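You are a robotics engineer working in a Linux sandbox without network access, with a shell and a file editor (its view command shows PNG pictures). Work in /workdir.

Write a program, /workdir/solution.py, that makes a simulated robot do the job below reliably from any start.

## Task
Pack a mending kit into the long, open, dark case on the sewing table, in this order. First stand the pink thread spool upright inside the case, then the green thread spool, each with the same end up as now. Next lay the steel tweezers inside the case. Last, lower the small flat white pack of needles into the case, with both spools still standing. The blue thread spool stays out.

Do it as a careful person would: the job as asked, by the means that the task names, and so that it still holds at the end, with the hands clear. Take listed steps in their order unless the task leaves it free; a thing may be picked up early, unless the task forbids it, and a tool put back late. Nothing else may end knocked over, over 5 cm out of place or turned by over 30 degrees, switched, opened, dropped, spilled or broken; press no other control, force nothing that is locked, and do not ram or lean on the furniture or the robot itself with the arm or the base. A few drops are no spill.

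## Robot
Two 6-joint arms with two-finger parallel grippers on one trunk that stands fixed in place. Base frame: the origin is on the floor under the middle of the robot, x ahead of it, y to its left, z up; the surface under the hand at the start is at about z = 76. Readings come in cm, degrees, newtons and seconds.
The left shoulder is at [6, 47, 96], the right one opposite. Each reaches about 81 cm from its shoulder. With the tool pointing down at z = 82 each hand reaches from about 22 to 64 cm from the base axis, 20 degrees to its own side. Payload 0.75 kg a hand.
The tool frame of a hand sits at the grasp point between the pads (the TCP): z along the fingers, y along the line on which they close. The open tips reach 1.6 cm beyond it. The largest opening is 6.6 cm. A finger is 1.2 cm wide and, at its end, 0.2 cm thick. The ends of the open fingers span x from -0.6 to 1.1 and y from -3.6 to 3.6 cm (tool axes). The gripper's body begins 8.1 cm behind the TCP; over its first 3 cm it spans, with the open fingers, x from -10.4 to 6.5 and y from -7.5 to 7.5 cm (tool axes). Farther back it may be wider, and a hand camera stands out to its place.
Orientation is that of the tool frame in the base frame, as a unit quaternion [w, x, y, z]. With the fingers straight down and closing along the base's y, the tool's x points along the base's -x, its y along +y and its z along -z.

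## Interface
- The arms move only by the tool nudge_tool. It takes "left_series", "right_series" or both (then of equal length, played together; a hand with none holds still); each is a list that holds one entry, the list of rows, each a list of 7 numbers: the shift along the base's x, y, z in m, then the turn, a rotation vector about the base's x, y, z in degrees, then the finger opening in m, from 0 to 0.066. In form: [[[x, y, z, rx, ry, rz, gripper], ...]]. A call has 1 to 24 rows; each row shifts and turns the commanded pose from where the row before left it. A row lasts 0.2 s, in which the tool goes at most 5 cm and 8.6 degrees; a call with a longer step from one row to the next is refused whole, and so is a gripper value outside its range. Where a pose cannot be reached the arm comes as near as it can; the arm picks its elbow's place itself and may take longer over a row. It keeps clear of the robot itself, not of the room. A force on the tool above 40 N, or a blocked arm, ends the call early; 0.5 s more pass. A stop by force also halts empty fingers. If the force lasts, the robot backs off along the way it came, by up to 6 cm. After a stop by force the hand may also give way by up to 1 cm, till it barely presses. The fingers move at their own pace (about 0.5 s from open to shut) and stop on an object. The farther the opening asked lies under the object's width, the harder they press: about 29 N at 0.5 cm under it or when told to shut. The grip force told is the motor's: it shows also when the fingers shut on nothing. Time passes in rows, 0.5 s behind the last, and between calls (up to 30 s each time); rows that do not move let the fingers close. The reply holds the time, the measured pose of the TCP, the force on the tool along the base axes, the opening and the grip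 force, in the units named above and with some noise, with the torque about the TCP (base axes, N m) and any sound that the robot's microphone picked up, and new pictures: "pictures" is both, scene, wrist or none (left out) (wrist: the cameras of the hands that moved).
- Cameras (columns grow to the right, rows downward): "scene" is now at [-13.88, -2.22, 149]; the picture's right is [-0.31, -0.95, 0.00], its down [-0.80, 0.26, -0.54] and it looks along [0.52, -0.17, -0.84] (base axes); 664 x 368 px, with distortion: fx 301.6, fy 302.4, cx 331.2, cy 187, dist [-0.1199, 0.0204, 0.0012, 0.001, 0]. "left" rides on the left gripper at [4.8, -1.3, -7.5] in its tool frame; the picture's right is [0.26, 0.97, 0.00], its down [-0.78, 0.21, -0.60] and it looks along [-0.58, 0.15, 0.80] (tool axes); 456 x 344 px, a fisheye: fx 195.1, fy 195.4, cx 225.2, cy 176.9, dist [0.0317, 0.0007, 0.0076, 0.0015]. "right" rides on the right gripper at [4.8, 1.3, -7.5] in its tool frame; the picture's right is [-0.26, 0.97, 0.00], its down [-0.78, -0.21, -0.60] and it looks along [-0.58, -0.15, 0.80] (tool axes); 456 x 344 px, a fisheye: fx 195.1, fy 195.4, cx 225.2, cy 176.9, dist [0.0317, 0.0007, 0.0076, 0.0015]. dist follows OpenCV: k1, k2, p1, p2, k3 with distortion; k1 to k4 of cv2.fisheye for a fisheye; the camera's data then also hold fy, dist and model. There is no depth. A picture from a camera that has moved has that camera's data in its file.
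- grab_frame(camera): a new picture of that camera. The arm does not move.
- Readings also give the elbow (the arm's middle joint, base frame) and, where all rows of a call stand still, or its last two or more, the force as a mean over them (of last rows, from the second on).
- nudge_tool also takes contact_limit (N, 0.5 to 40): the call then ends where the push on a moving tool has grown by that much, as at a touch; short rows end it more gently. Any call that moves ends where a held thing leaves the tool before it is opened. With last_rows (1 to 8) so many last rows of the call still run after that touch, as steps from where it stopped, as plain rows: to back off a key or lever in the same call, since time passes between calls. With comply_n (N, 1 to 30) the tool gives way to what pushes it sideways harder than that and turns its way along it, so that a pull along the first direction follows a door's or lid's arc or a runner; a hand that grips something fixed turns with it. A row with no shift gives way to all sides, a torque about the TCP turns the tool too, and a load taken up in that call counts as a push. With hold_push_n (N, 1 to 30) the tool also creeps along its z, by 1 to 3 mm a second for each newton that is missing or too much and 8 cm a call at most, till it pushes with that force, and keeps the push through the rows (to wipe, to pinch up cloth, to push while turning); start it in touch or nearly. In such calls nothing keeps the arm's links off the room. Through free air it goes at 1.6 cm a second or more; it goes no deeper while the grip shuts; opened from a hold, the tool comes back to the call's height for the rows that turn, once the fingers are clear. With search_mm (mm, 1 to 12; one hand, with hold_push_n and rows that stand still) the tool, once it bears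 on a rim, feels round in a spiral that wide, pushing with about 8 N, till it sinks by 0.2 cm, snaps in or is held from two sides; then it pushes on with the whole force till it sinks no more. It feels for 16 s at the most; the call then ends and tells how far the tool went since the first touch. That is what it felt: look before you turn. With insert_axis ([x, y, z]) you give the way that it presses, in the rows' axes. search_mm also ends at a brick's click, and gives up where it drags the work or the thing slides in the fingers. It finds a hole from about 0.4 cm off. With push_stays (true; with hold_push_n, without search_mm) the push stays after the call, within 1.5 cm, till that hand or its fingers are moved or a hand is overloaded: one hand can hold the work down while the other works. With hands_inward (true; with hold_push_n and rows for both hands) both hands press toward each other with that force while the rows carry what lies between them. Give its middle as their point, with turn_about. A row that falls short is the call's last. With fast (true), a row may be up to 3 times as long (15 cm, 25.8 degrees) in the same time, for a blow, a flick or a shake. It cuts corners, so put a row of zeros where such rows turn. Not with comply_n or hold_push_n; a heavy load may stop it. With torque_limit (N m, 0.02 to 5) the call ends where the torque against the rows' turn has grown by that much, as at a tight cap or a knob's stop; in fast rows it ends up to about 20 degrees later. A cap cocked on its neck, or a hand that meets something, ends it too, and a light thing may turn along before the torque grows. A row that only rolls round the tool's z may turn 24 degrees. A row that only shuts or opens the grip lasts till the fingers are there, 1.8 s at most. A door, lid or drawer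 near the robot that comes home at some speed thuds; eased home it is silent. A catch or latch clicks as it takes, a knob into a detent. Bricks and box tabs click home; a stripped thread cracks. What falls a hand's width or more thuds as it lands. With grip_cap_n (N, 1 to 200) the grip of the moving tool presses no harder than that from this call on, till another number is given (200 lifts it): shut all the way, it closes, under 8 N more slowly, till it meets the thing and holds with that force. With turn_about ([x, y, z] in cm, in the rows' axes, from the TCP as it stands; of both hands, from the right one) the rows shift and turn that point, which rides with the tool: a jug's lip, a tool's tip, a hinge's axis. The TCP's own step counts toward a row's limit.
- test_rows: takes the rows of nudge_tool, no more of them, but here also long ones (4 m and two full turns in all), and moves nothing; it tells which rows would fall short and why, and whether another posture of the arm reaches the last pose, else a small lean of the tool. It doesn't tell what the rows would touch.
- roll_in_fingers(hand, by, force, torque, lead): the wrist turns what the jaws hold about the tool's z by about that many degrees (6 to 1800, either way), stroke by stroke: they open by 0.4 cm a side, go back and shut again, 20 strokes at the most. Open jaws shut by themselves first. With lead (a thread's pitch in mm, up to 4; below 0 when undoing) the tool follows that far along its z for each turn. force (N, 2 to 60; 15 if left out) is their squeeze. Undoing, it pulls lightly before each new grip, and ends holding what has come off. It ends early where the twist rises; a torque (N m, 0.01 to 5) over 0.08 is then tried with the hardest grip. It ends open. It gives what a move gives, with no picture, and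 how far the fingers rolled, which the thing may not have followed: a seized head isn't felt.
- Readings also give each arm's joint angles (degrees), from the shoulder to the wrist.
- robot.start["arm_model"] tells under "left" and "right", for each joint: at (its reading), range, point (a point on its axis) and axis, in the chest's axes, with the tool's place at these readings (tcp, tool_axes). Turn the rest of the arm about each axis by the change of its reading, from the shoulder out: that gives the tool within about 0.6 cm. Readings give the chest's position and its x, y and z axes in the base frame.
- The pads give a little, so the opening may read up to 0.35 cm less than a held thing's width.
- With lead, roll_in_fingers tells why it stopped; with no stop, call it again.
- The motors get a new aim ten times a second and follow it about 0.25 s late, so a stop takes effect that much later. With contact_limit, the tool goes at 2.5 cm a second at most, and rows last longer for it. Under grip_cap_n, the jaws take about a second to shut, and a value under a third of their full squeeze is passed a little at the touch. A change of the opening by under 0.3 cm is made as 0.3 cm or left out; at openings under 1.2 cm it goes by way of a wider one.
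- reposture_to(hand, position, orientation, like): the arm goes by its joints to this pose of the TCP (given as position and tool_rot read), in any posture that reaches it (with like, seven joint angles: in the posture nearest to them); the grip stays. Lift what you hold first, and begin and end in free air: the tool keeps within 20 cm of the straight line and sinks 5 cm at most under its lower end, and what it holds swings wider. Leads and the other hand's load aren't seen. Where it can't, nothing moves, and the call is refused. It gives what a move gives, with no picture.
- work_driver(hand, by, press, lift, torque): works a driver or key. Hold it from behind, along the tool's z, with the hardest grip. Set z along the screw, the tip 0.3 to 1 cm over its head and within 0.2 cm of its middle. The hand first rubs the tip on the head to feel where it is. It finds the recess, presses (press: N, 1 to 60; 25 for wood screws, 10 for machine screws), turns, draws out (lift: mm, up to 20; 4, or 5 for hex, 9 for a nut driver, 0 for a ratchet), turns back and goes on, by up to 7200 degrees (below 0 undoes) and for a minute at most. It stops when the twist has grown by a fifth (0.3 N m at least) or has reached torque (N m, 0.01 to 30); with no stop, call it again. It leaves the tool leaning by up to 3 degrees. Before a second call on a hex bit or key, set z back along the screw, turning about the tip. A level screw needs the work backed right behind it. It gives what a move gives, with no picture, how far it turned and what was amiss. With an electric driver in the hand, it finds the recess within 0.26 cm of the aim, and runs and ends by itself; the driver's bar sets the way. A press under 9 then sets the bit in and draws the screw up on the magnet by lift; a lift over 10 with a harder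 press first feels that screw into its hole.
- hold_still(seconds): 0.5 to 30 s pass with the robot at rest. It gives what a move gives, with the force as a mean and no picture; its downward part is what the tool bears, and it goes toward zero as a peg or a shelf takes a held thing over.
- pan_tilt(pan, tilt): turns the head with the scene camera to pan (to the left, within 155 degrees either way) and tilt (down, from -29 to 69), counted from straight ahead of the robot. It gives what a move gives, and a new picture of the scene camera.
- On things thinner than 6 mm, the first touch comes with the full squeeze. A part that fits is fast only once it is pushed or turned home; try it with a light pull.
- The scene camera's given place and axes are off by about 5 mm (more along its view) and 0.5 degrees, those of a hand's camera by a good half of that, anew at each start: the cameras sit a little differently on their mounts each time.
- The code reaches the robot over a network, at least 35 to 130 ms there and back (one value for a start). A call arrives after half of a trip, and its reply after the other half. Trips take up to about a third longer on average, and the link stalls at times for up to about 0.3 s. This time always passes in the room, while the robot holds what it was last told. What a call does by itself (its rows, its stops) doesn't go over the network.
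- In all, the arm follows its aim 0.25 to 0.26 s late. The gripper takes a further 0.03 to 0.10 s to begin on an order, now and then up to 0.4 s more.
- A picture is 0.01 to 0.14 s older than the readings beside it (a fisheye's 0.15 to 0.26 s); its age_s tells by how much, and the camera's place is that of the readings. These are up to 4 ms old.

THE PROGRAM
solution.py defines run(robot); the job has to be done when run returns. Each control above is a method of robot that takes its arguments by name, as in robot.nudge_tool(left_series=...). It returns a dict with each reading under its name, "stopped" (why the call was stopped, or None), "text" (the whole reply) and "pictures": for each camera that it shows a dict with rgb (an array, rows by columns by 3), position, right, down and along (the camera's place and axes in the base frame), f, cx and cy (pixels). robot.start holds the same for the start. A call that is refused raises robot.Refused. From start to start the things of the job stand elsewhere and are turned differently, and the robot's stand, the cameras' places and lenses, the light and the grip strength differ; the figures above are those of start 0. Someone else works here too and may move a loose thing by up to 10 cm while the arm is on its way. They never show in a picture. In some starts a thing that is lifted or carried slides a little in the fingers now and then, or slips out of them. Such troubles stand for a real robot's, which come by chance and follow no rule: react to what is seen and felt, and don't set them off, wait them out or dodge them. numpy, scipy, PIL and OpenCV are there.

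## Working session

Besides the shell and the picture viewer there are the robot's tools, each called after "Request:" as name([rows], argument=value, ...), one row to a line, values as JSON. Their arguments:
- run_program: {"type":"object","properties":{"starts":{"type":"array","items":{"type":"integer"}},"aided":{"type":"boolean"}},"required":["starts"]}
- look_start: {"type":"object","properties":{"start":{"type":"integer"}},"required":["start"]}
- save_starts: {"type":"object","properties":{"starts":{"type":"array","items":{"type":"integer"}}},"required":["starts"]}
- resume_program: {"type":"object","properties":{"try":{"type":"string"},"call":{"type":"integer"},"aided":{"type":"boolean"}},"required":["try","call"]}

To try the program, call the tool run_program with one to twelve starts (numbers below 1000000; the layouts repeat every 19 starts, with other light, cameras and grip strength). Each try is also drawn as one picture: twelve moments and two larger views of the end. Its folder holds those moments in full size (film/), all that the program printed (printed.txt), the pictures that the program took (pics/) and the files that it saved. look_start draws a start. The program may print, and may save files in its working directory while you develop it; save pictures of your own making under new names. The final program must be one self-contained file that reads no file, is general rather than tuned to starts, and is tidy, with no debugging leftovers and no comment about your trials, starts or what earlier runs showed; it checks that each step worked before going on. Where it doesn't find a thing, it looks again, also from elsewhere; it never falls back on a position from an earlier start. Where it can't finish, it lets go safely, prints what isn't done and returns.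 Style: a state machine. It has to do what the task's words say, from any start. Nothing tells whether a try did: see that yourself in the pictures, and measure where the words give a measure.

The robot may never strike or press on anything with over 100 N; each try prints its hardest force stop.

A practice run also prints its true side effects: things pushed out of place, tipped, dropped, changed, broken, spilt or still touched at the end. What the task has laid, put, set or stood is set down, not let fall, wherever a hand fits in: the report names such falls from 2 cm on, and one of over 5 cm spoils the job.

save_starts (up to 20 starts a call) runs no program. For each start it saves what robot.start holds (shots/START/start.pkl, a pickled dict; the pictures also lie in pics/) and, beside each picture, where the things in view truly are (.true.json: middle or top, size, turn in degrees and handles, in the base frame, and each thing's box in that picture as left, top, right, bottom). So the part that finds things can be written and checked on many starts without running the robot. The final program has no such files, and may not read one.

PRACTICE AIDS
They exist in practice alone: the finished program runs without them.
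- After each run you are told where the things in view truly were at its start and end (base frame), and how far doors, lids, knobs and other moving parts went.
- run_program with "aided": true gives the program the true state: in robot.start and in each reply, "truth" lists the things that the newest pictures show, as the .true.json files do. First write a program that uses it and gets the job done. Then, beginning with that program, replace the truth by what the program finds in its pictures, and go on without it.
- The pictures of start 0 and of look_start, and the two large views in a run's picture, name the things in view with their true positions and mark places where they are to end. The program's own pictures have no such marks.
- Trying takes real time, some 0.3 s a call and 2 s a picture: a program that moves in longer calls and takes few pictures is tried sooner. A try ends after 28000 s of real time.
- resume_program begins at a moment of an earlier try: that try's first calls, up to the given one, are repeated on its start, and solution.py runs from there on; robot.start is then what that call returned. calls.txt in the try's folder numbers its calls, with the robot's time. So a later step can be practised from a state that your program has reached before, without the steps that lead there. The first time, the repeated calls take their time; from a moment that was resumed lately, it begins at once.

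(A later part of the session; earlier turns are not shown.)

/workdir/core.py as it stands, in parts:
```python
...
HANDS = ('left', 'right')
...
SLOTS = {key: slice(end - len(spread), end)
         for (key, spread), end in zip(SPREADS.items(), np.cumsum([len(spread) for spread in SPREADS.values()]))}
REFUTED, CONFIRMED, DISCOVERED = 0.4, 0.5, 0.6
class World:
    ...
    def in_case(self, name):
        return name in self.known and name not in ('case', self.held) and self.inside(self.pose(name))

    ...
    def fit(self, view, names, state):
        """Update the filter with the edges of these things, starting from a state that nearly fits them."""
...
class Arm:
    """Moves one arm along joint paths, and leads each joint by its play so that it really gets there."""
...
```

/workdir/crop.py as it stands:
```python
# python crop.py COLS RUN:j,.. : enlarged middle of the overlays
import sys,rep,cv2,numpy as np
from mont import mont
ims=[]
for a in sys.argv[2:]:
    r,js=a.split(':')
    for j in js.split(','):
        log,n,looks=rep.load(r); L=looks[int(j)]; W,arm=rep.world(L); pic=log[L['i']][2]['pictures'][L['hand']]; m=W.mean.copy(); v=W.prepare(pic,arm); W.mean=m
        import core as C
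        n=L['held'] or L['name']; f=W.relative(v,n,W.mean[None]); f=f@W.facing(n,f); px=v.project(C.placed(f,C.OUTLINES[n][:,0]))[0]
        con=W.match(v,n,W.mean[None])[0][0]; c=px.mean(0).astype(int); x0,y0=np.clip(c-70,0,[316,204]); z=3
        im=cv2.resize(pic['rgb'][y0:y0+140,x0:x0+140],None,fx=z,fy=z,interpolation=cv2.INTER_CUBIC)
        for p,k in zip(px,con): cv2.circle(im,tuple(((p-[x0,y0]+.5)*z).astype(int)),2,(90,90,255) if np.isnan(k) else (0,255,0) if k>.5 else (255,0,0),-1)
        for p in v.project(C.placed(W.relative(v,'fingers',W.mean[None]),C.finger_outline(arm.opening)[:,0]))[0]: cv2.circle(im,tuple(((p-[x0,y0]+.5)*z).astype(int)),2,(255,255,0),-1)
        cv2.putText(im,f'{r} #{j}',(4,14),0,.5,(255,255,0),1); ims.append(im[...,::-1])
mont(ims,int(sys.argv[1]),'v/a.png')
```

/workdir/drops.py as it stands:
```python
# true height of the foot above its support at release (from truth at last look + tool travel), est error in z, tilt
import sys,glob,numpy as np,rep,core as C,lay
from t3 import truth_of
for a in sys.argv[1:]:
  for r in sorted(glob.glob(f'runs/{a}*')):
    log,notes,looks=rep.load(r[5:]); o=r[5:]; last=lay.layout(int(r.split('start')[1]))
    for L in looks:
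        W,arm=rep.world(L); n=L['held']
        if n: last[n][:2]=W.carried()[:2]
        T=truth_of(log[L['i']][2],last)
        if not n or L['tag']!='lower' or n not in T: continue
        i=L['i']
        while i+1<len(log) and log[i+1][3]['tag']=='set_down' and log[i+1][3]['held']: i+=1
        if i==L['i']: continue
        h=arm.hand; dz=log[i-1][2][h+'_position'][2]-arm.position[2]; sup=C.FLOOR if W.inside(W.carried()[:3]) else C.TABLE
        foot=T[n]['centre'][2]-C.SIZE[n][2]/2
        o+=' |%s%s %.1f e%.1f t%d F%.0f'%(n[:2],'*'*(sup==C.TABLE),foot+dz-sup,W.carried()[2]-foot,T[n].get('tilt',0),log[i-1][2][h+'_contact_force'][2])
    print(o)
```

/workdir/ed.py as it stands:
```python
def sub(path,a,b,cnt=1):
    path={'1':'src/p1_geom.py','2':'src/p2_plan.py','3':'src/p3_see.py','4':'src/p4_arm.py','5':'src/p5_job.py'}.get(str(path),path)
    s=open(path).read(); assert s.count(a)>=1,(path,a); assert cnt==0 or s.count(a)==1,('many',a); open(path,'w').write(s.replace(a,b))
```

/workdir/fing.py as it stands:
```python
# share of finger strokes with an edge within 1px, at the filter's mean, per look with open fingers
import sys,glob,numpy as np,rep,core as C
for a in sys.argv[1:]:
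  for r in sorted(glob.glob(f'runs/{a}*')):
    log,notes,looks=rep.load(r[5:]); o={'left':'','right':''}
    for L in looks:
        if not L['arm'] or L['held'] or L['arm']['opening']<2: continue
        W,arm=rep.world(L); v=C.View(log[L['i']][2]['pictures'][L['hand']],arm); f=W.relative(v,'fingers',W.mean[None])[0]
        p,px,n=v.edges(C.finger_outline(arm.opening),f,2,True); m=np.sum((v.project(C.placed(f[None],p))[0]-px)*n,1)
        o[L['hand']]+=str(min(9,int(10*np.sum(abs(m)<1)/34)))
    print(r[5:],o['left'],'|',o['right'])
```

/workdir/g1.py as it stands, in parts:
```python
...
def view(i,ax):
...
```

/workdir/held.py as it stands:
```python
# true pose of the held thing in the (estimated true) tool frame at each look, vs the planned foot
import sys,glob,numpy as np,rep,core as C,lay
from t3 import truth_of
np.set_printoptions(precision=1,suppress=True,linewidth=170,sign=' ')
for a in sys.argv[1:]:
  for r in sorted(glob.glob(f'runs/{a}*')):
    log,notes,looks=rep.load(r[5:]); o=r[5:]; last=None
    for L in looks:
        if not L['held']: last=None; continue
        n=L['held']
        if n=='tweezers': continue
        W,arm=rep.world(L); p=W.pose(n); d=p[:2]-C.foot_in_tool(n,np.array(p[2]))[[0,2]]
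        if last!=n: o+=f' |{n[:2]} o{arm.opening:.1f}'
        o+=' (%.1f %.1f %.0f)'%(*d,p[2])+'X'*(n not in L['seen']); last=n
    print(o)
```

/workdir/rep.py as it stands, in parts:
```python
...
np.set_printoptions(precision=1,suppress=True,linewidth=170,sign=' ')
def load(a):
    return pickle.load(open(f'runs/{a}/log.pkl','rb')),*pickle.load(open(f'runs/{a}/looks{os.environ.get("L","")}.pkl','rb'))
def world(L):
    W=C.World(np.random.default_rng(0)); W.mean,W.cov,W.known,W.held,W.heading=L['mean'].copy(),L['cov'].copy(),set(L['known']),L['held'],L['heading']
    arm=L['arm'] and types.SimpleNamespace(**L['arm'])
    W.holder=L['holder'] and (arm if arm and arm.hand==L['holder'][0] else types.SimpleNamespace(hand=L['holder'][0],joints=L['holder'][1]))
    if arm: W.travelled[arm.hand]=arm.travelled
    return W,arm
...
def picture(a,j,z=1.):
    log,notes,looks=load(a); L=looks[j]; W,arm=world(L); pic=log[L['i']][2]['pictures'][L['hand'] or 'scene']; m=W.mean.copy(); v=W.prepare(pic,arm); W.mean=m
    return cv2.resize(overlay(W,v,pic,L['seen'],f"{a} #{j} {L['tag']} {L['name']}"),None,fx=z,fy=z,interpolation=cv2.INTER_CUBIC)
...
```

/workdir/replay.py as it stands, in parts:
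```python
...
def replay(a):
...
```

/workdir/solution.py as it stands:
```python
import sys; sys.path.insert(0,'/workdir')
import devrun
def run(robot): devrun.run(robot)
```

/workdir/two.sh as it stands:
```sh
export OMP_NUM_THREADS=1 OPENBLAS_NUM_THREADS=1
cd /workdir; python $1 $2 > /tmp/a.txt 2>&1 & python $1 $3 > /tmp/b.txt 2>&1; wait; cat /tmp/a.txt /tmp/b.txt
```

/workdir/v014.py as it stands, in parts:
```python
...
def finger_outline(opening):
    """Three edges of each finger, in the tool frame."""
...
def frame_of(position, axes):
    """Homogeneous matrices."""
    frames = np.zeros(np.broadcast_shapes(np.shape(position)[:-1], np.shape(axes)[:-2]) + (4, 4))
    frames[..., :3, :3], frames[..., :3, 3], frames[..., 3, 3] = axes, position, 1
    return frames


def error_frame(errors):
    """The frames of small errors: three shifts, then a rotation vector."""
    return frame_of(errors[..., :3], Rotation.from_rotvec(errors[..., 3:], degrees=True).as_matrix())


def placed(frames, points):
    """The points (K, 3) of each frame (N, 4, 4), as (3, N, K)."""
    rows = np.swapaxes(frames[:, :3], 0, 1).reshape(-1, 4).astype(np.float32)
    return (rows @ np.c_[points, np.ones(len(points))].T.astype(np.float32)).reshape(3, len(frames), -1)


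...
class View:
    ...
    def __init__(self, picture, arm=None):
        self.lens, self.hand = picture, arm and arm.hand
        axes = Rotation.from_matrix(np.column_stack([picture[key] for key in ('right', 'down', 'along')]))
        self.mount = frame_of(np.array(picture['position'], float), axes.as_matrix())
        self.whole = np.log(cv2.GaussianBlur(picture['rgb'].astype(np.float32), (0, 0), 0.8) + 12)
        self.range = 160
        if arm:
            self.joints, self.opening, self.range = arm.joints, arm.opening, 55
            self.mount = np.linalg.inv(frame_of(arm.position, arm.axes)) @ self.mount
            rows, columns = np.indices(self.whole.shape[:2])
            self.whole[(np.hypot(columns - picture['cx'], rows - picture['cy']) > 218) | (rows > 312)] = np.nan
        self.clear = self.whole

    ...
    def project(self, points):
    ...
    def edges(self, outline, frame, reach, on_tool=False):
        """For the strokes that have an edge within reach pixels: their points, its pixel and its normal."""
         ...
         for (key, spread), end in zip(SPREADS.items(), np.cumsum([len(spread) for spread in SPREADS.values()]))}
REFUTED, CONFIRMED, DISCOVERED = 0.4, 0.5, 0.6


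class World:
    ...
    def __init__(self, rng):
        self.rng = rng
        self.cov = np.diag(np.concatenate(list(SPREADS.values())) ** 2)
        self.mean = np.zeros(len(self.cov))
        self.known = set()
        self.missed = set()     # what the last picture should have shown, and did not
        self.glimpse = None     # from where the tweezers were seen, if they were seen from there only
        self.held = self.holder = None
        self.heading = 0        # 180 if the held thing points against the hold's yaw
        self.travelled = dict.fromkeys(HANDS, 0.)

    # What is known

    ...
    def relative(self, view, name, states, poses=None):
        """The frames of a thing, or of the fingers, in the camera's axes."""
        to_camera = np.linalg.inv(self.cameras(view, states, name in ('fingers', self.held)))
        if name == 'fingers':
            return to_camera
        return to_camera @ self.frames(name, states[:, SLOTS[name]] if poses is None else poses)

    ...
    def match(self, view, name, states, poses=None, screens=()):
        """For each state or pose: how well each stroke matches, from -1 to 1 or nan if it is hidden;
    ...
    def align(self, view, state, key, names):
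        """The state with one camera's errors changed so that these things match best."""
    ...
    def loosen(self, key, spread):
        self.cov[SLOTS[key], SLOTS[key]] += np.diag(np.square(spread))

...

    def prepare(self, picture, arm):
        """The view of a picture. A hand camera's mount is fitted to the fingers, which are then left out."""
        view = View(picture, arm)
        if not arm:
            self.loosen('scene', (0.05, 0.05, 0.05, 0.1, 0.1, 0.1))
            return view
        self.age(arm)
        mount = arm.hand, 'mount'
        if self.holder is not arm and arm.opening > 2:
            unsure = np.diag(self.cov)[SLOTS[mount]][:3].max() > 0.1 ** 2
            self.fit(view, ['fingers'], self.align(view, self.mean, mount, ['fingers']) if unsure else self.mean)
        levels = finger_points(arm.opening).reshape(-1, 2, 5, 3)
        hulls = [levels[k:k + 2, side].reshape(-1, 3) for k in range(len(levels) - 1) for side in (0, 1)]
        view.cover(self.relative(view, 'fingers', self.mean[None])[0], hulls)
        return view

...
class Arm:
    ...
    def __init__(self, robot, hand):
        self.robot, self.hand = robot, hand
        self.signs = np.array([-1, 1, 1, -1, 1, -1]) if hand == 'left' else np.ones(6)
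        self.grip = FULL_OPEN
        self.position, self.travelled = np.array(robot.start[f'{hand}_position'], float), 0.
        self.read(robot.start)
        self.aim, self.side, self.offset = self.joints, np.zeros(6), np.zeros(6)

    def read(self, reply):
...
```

```bash
cd /workdir; python - <<'E'
from ed import sub
sub(3,'''        axes = Rotation.from_matrix(np.column_stack([picture[key] for key in ('right', 'down', 'along')]))
        self.mount = frame_of(np.array(picture['position'], float), axes.as_matrix())
''','''        self.mount = arm.mount if arm else camera_frame(picture)
''')
sub(3,"            self.mount = np.linalg.inv(frame_of(arm.position, arm.axes)) @ self.mount\n","")
sub(3,'''def error_frame(errors):''','''def camera_frame(picture):
    axes = Rotation.from_matrix(np.column_stack([picture[key] for key in ('right', 'down', 'along')]))
    return frame_of(np.array(picture['position'], float), axes.as_matrix())


def error_frame(errors):''')
sub(4,"        self.aim, self.side, self.offset = self.joints, np.zeros(6), np.zeros(6)\n","        self.mount = np.linalg.inv(frame_of(self.position, self.axes)) @ camera_frame(robot.start['pictures'][hand])\n        self.aim, self.side, self.offset = self.joints, np.zeros(6), np.zeros(6)\n")
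sub(3,'''        mount = arm.hand, 'mount'
        if self.holder is not arm and arm.opening > 2:
            unsure = np.diag(self.cov)[SLOTS[mount]][:3].max() > 0.1 ** 2
            self.fit(view, ['fingers'], self.align(view, self.mean, mount, ['fingers']) if unsure else self.mean)
''','''        if self.holder is not arm and arm.opening > 2:
            self.fit_mount(view)
''')
sub(3,'''    def prepare(self, picture, arm):''','''    def fit_mount(self, view):
        """Fit a hand camera's mount to the fingers, if that explains more of their edges than any fit before."""
        def agreeing():
            frame = self.relative(view, 'fingers', self.mean[None])
            points, pixels, normals = view.edges(finger_outline(view.opening), frame[0], 2, True)
            return np.sum(np.abs(np.sum((view.project(placed(frame, points))[0] - pixels) * normals, 1)) < 1)

        mount, before = (view.hand, 'mount'), (self.mean, self.cov.copy())
        needed = max(agreeing() + 3, self.finger_edges[view.hand])
        if self.finger_edges[view.hand] > FEW_EDGES:
            self.loosen(mount, (0.2, 0.2, 0.2, 0, 0, 0))
        self.fit(view, ['fingers'], self.align(view, self.mean, mount, ['fingers']))
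        if agreeing() > needed:
            self.finger_edges[view.hand] = agreeing()
        else:
            self.mean, self.cov = before

    def prepare(self, picture, arm):''')
sub(3,"        self.travelled = dict.fromkeys(HANDS, 0.)\n","        self.travelled = dict.fromkeys(HANDS, 0.)\n        self.finger_edges = dict.fromkeys(HANDS, FEW_EDGES)\n")
sub(3,"REFUTED, CONFIRMED, DISCOVERED = 0.4, 0.5, 0.6\n","REFUTED, CONFIRMED, DISCOVERED = 0.4, 0.5, 0.6\nFEW_EDGES = 19\n")
sub('rep.py',"    W.holder=","    if arm: arm.mount=MOUNT[arm.hand]\n    W.holder=")
sub('rep.py',"def load(a):\n    return pickle.load(open(f'runs/{a}/log.pkl','rb')),","MOUNT={}\ndef load(a):\n    log=pickle.load(open(f'runs/{a}/log.pkl','rb')); MOUNT.update({h:C.Arm(types.SimpleNamespace(start=log[0][2]),h).mount for h in C.HANDS})\n    return log,")
E
sh build.sh; cat > rall.sh <<'E'
cd /workdir; A=""; B=""; k=0; for p in "$@"; do for r in runs/$p*; do k=$((k+1)); if [ $((k%2)) = 0 ]; then A="$A ${r#runs/}"; else B="$B ${r#runs/}"; fi; done; done; bash two.sh replay.py "$A" "$B"
E
bash rall.sh 012 013 014; L=2 python fing.py 012 013 014;  L=2 python drops.py 012 013 014 | sed -E 's/ F-?[0-9]+//g'
```

```text
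012_start10 7771 | 777357774645554
012_start11 08877744 | 77748837846
012_start13 126717774674 | 8773673
012_start2 7778777767776764781883555786677 | 8
012_start5 6771578778232 | 8652775
012_start8 867827755 | 7777772664
013_start20 0 | 08818723655585
013_start21 8767771781766675736 | 9
013_start28 87667707775664 | 86775774672
013_start31 0752326652 | 77718805
013_start37 75665655 | 82377745537
013_start40 75708787787847758673 | 7
014_start22 23825765 | 5881882
014_start23 777565755 | 77845647835
014_start25 77754 | 77738738835
014_start26 0267 | 6562772774
014_start33 8 | 78837825576772
014_start34 26652 | 76657767746729
014_start35 7562775 | 85778772872
014_start36 64643 | 6784775672
012_start10 |pi -0.0 e0.1 t2 |gr 0.1 e0.2 t2 |tw 0.8 e0.2 t8 |pa 0.8 e-0.0 t9
012_start11 |pi* -0.1 e0.0 t2 |pi 0.0 e-0.1 t1 |gr -0.1 e0.2 t0 |tw -0.0 e0.4 t4 |pa 0.2 e-0.1 t6
012_start13 |pi 0.2 e-0.1 t7 |gr -0.0 e0.2 t2 |tw 0.2 e0.4 t2 |pa 0.4 e-0.1 t4
012_start2 |pi 0.5 e-0.1 t12 |gr 0.0 e0.2 t0
012_start5 |pi 0.1 e0.2 t7 |gr 0.0 e0.1 t1 |tw* -0.1 e0.2 t1 |tw 0.3 e0.4 t5 |pa 0.6 e-0.0 t13
012_start8 |pi -0.1 e0.0 t2 |gr -0.0 e0.3 t0 |tw 0.6 e0.4 t7 |pa 1.0 e-0.0 t12
013_start20 |pi 0.0 e0.1 t0 |gr -0.0 e0.1 t1 |tw 0.6 e-0.1 t5 |pa 0.3 e-0.1 t7
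013_start21 |pi* 0.4 e-0.6 t19 |pi 0.1 e0.1 t2 |gr 0.1 e0.1 t2 |tw 1.7 e0.2 t6 |pa 3.1 e0.1 t24 |pa 1.4 e-0.3 t7
013_start28 |pi* 0.0 e0.1 t1 |pi 0.6 e-0.0 t1 |gr 0.0 e0.0 t1 |tw* -0.0 e0.1 t0 |tw 0.7 e0.4 t7 |pa 0.7 e-0.2 t6
013_start31 |pi -0.1 e-0.3 t1 |gr -0.0 e0.2 t1 |tw 0.2 e0.2 t4 |pa 0.2 e0.0 t3
013_start37 |pi* -0.0 e0.1 t1 |pi -0.0 e0.2 t2 |gr 0.0 e0.2 t2 |tw 0.6 e-0.1 t4 |pa 0.7 e0.0 t14
013_start40 |pi 0.1 e-0.1 t4 |gr* 0.1 e0.0 t3 |gr* 0.0 e0.2 t1 |gr 0.0 e0.2 t1 |tw 1.2 e0.4 t15 |pa 1.6 e0.5 t23
014_start22 |pi 0.8 e0.2 t1 |gr 0.0 e0.3 t1 |tw 0.5 e0.2 t5 |pa 0.2 e0.0 t5
014_start23 |pi 0.1 e0.3 t6 |gr -0.1 e0.2 t2 |tw 0.4 e0.6 t1 |pa 0.1 e0.0 t3
014_start25 |pi -0.0 e0.1 t1 |gr 0.0 e0.1 t2 |tw 0.2 e0.5 t2 |pa 0.1 e0.1 t3
014_start26 |pi -0.0 e0.1 t1 |gr 0.0 e0.2 t2 |tw 0.1 e0.3 t3 |pa 0.1 e-0.1 t4
014_start33 |pi -0.0 e0.2 t1 |gr -0.0 e0.3 t1 |tw 1.0 e-0.0 t12 |pa 1.0 e-0.1 t17
014_start34 |pi -0.1 e0.0 t1 |gr -0.0 e0.3 t2 |tw 0.3 e0.5 t6 |pa 0.3 e0.4 t17
014_start35 |pi 0.1 e0.2 t3 |gr -0.1 e0.3 t0 |tw 0.4 e0.3 t6 |pa 0.3 e-0.1 t4
014_start36 |pi -0.0 e0.0 t2 |gr 0.0 e0.0 t2 |tw 0.1 e0.2 t5 |pa 0.2 e-0.1 t10
```

```bash
cd /workdir; for r in runs/01[0234]_*; do python - ${r#runs/} <<'E'
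import sys,re,pickle,numpy as np
a=sys.argv[1]
try: notes,looks=pickle.load(open(f'runs/{a}/looks.pkl','rb'))
except: sys.exit()
log=pickle.load(open(f'runs/{a}/log.pkl','rb')); pick=None
for n in notes:
    m=re.match(r'\s*(\d+) plan (pink|green) (\w+) pick \[([^\]]*)\]',n)
    if m: pick=np.array(m[4].split(),float); nm=m[2]
    elif ' plan ' in n: pick=None
    m=re.match(r'\s*(\d+) opening (.*)',n)
    if m and pick is not None:
        i=int(m[1]); L=[l for l in looks if l['i']>i][0]; r=log[L['i']][2]; p=np.array(r[L['hand']+'_position'])
        t=[t for t in r['truth'] if 'spool' in t['name'] and np.linalg.norm(np.array(t['centre'])-p)<5]
        if abs(pick[6])>2 or t and t[0]['tilt']>5: print(a,nm,'tilt %.0f roll %.0f'%(pick[4],pick[6]),'open',m[2],'true tilt',t and t[0]['tilt'])
E
done; python rep.py 013_start21 0 35 | cut -c1-190
```

```text
012_start13 pink tilt -10 roll 8 open 2.32 true tilt 6
012_start13 green tilt -20 roll 0 open 2.32 true tilt 6
012_start2 pink tilt -20 roll 19 open 2.38 true tilt 9
012_start5 pink tilt -25 roll -7 open 2.26 true tilt 9
013_start21 pink tilt -40 roll 22 open 2.52 true tilt 18
013_start40 pink tilt -20 roll 18 open 2.11 true tilt 9
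013_start40 green tilt -25 roll 0 open 2.31 true tilt 11
  5 #0 surv s
  6 #1 surv s |cas n1.00 (0.4 1.5 0) |gre n0.95 (0.1 1.1) |blu n0.73 |pin n0.97 (-0.3 1.3) |pac n1.00 (0.1 1.3 1) |twe n0.99 X
  0 #2 surv r
  0 #3 surv l |twe 100% 0.91 (-0.1 1.1 0)
  6 plan pink left pick [ 53.4  76.   76.  294.9 -40.    0.   22.2   1.3  -0.2  -0.3] place [ 42.7  65.3  76.  330.  -40.    0.    0.    0.    0.    0. ] 5s
  9 #4 appr l |pin 100% 0.96 (-0.1 0.4)
 11 #5 desc l |pin 91% 0.98 (-0.0 0.2)
 16 opening 2.52
 18 #6 carr l |pin 100% 0.95 HELD[ -1.9   3.9 -41.5] d[ 0.4  0.7 -0.5] t2/18
 24 #7 lowe l |pin 100% 0.84 HELD[ -1.9   4.1 -39.8] d[ 0.2  0.8 -0.5] t2/19
 24 place [ 42.7  65.3  76.  330.  -39.8   0.    0.    0.    0.    0. ]
 33 #8 insp l |pin 100% 0.78/0.82 (0.2 0.8)
 33 plan pink left pick [ 42.   64.7  76.  330.  -20.    0.    0.    0.    0.    0. ] place [ 65.8  68.   76.4 250.7 -20.    0.    0.    0.    0.    0. ] 3s
```

```bash
cd /workdir; python - <<'E'
from ed import sub
sub(5,'''        if not own:
            raise''','''        if not own and self.world.in_case(self.name):
            self.packed.append(self.name)
            return self.plan
        if not own:
            raise''')
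E
sh build.sh; cp solution.py wrapper.py; cp core.py solution.py
```

```text
(no output)
```

Request:
run_program(starts=[41])

```text
start 41: the program ran to its end; ended at 241 s after 116 calls; force stops 0; side effects: none; picture: runs/015_start41/film.png
truly, at the start (base frame, cm): thread spool middle [40.0, 14.5, 78.1], turned -98.0 degrees; eyelet case top [39.0, 1.0, 76.4], turned 175.0 degrees; thread spool middle [44.9, -14.4, 78.1], turned -130.0 degrees; tweezers middle [25.1, 13.7, 76.4], turned 137.0 degrees; black case of eyelet boxes middle [39.0, 1.0, 80.3], turned 175.0 degrees; sealed pack of machine needles middle [32.8, -22.5, 76.4], turned -4.0 degrees; handwheel middle [43.0, 22.3, 93.5], turned to 0.0 degrees (shut 0.0, open 360.0); lamp key middle [45.6, 29.8, 102.5], slid to -0.0 (shut 0.0, open 0.3); tack key middle [45.6, 33.6, 102.5], slid to -0.0 (shut 0.0, open 0.3); reverse lever middle [35.1, 34.7, 89.2], turned to -0.0 degrees (shut 0.0, open 22.0); seam key middle [45.6, 37.5, 102.5], slid to -0.0 (shut 0.0, open 0.3); main switch middle [59.5, 17.0, 82.6], turned to 180.0 degrees (shut 0.0, open 180.0); thread spool middle [50.3, -28.0, 78.1], turned -90.0 degrees; winder latch middle [43.3, 43.8, 100.3], turned to 0.0 degrees (shut 0.0, open 48.0); stitch length dial middle [35.9, 43.8, 89.2], turned to 90.0 degrees (shut 0.0, open 180.0); table drawer middle [38.6, -11.0, 66.3], slid to 0.0 (shut 0.0, open 25.0)
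truly, at the end (base frame, cm): thread spool middle [44.7, -1.9, 78.5], turned 162.0 degrees; eyelet case top [39.2, 1.0, 76.4], turned 175.0 degrees; thread spool middle [34.8, -1.2, 78.5], turned -85.0 degrees; tweezers middle [40.8, 1.4, 76.8], turned 175.0 degrees; black case of eyelet boxes middle [39.2, 1.0, 80.3], turned 175.0 degrees; sealed pack of machine needles middle [28.8, 1.5, 76.8], turned -19.0 degrees; pre-tension nut middle [36.3, 62.5, 98.0], turned to 135.0 degrees (shut 0.0, open 270.0); winder latch middle [43.3, 43.8, 100.3], turned to 0.0 degrees (shut 0.0, open 48.0); winder spindle middle [45.0, 47.5, 99.6], turned to 0.0 degrees (shut 0.0, open 360.0); seam key middle [45.6, 37.5, 102.5], slid to -0.0 (shut 0.0, open 0.3); foot pressure screw middle [44.8, 66.3, 101.9], turned to 135.0 degrees (shut 0.0, open 270.0); stitch length dial middle [35.9, 43.8, 89.2], turned to 90.0 degrees (shut 0.0, open 180.0); tack key middle [45.6, 33.6, 102.5], slid to -0.0 (shut 0.0, open 0.3); tension nut middle [37.1, 62.6, 87.7], turned to 135.0 degrees (shut 0.0, open 270.0); lamp key middle [45.6, 29.8, 102.5], slid to -0.0 (shut 0.0, open 0.3); reverse lever middle [35.1, 34.7, 89.2], turned to -0.0 degrees (shut 0.0, open 22.0)
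truly, parts that move: handwheel turns from 0 (shut) to 360 (open) degrees: 0 at the start, 0 to 0 on the way, 0 at the end; lamp key slides from 0 (shut) to 3 (open) mm: -0 at the start, -0 to -0 on the way, -0 at the end; tack key slides from 0 (shut) to 3 (open) mm: -0 at the start, -0 to -0 on the way, -0 at the end; reverse lever turns from 0 (shut) to 22 (open) degrees: -0 at the start, -0 to -0 on the way, -0 at the end; seam key slides from 0 (shut) to 3 (open) mm: -0 at the start, -0 to -0 on the way, -0 at the end; main switch turns from 0 (shut) to 180 (open) degrees: 180 at the start, 180 to 180 on the way, 180 at the end; winder latch turns from 0 (shut) to 48 (open) degrees: 0 at the start, 0 to 0 on the way, 0 at the end; stitch length dial turns from 0 (shut) to 180 (open) degrees: 90 at the start, 90 to 90 on the way, 90 at the end
The kit is packed.
```

```bash
cd /workdir && ls && wc -l src/*.py core.py solution.py
```

```text
__pycache__
box.py
build.sh
c1.py
c2.py
calls.py
core.py
crop.py
d1.py
d2.py
d3.py
d4.py
d5.py
d6.py
d7.py
d8.py
dev.py
devrun.py
drops.py
e2.py
e3.py
e4.py
ed.py
env.py
fing.pkl
fing.py
fing2.py
fing3.py
fing4.py
g1.py
g2.py
held.py
hull.npy
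lay.py
mont.py
pics
plot.py
rall.sh
rep.py
replay.py
runs
shots
show.py
sm.sh
solution.py
src
src_ctx4
start0
t1.py
t2.py
t3.py
tab.py
tdiag.py
tplan.py
trk.pkl
trk.py
tw.py
tw2.py
tw3.py
tw4.py
tw5.py
tw6.py
two.sh
v
v013.py
v014.py
wrapper.py
   266 src/p1_geom.py
   284 src/p2_plan.py
   679 src/p3_see.py
   115 src/p4_arm.py
   400 src/p5_job.py
  1744 core.py
  1744 solution.py
  5232 total
```

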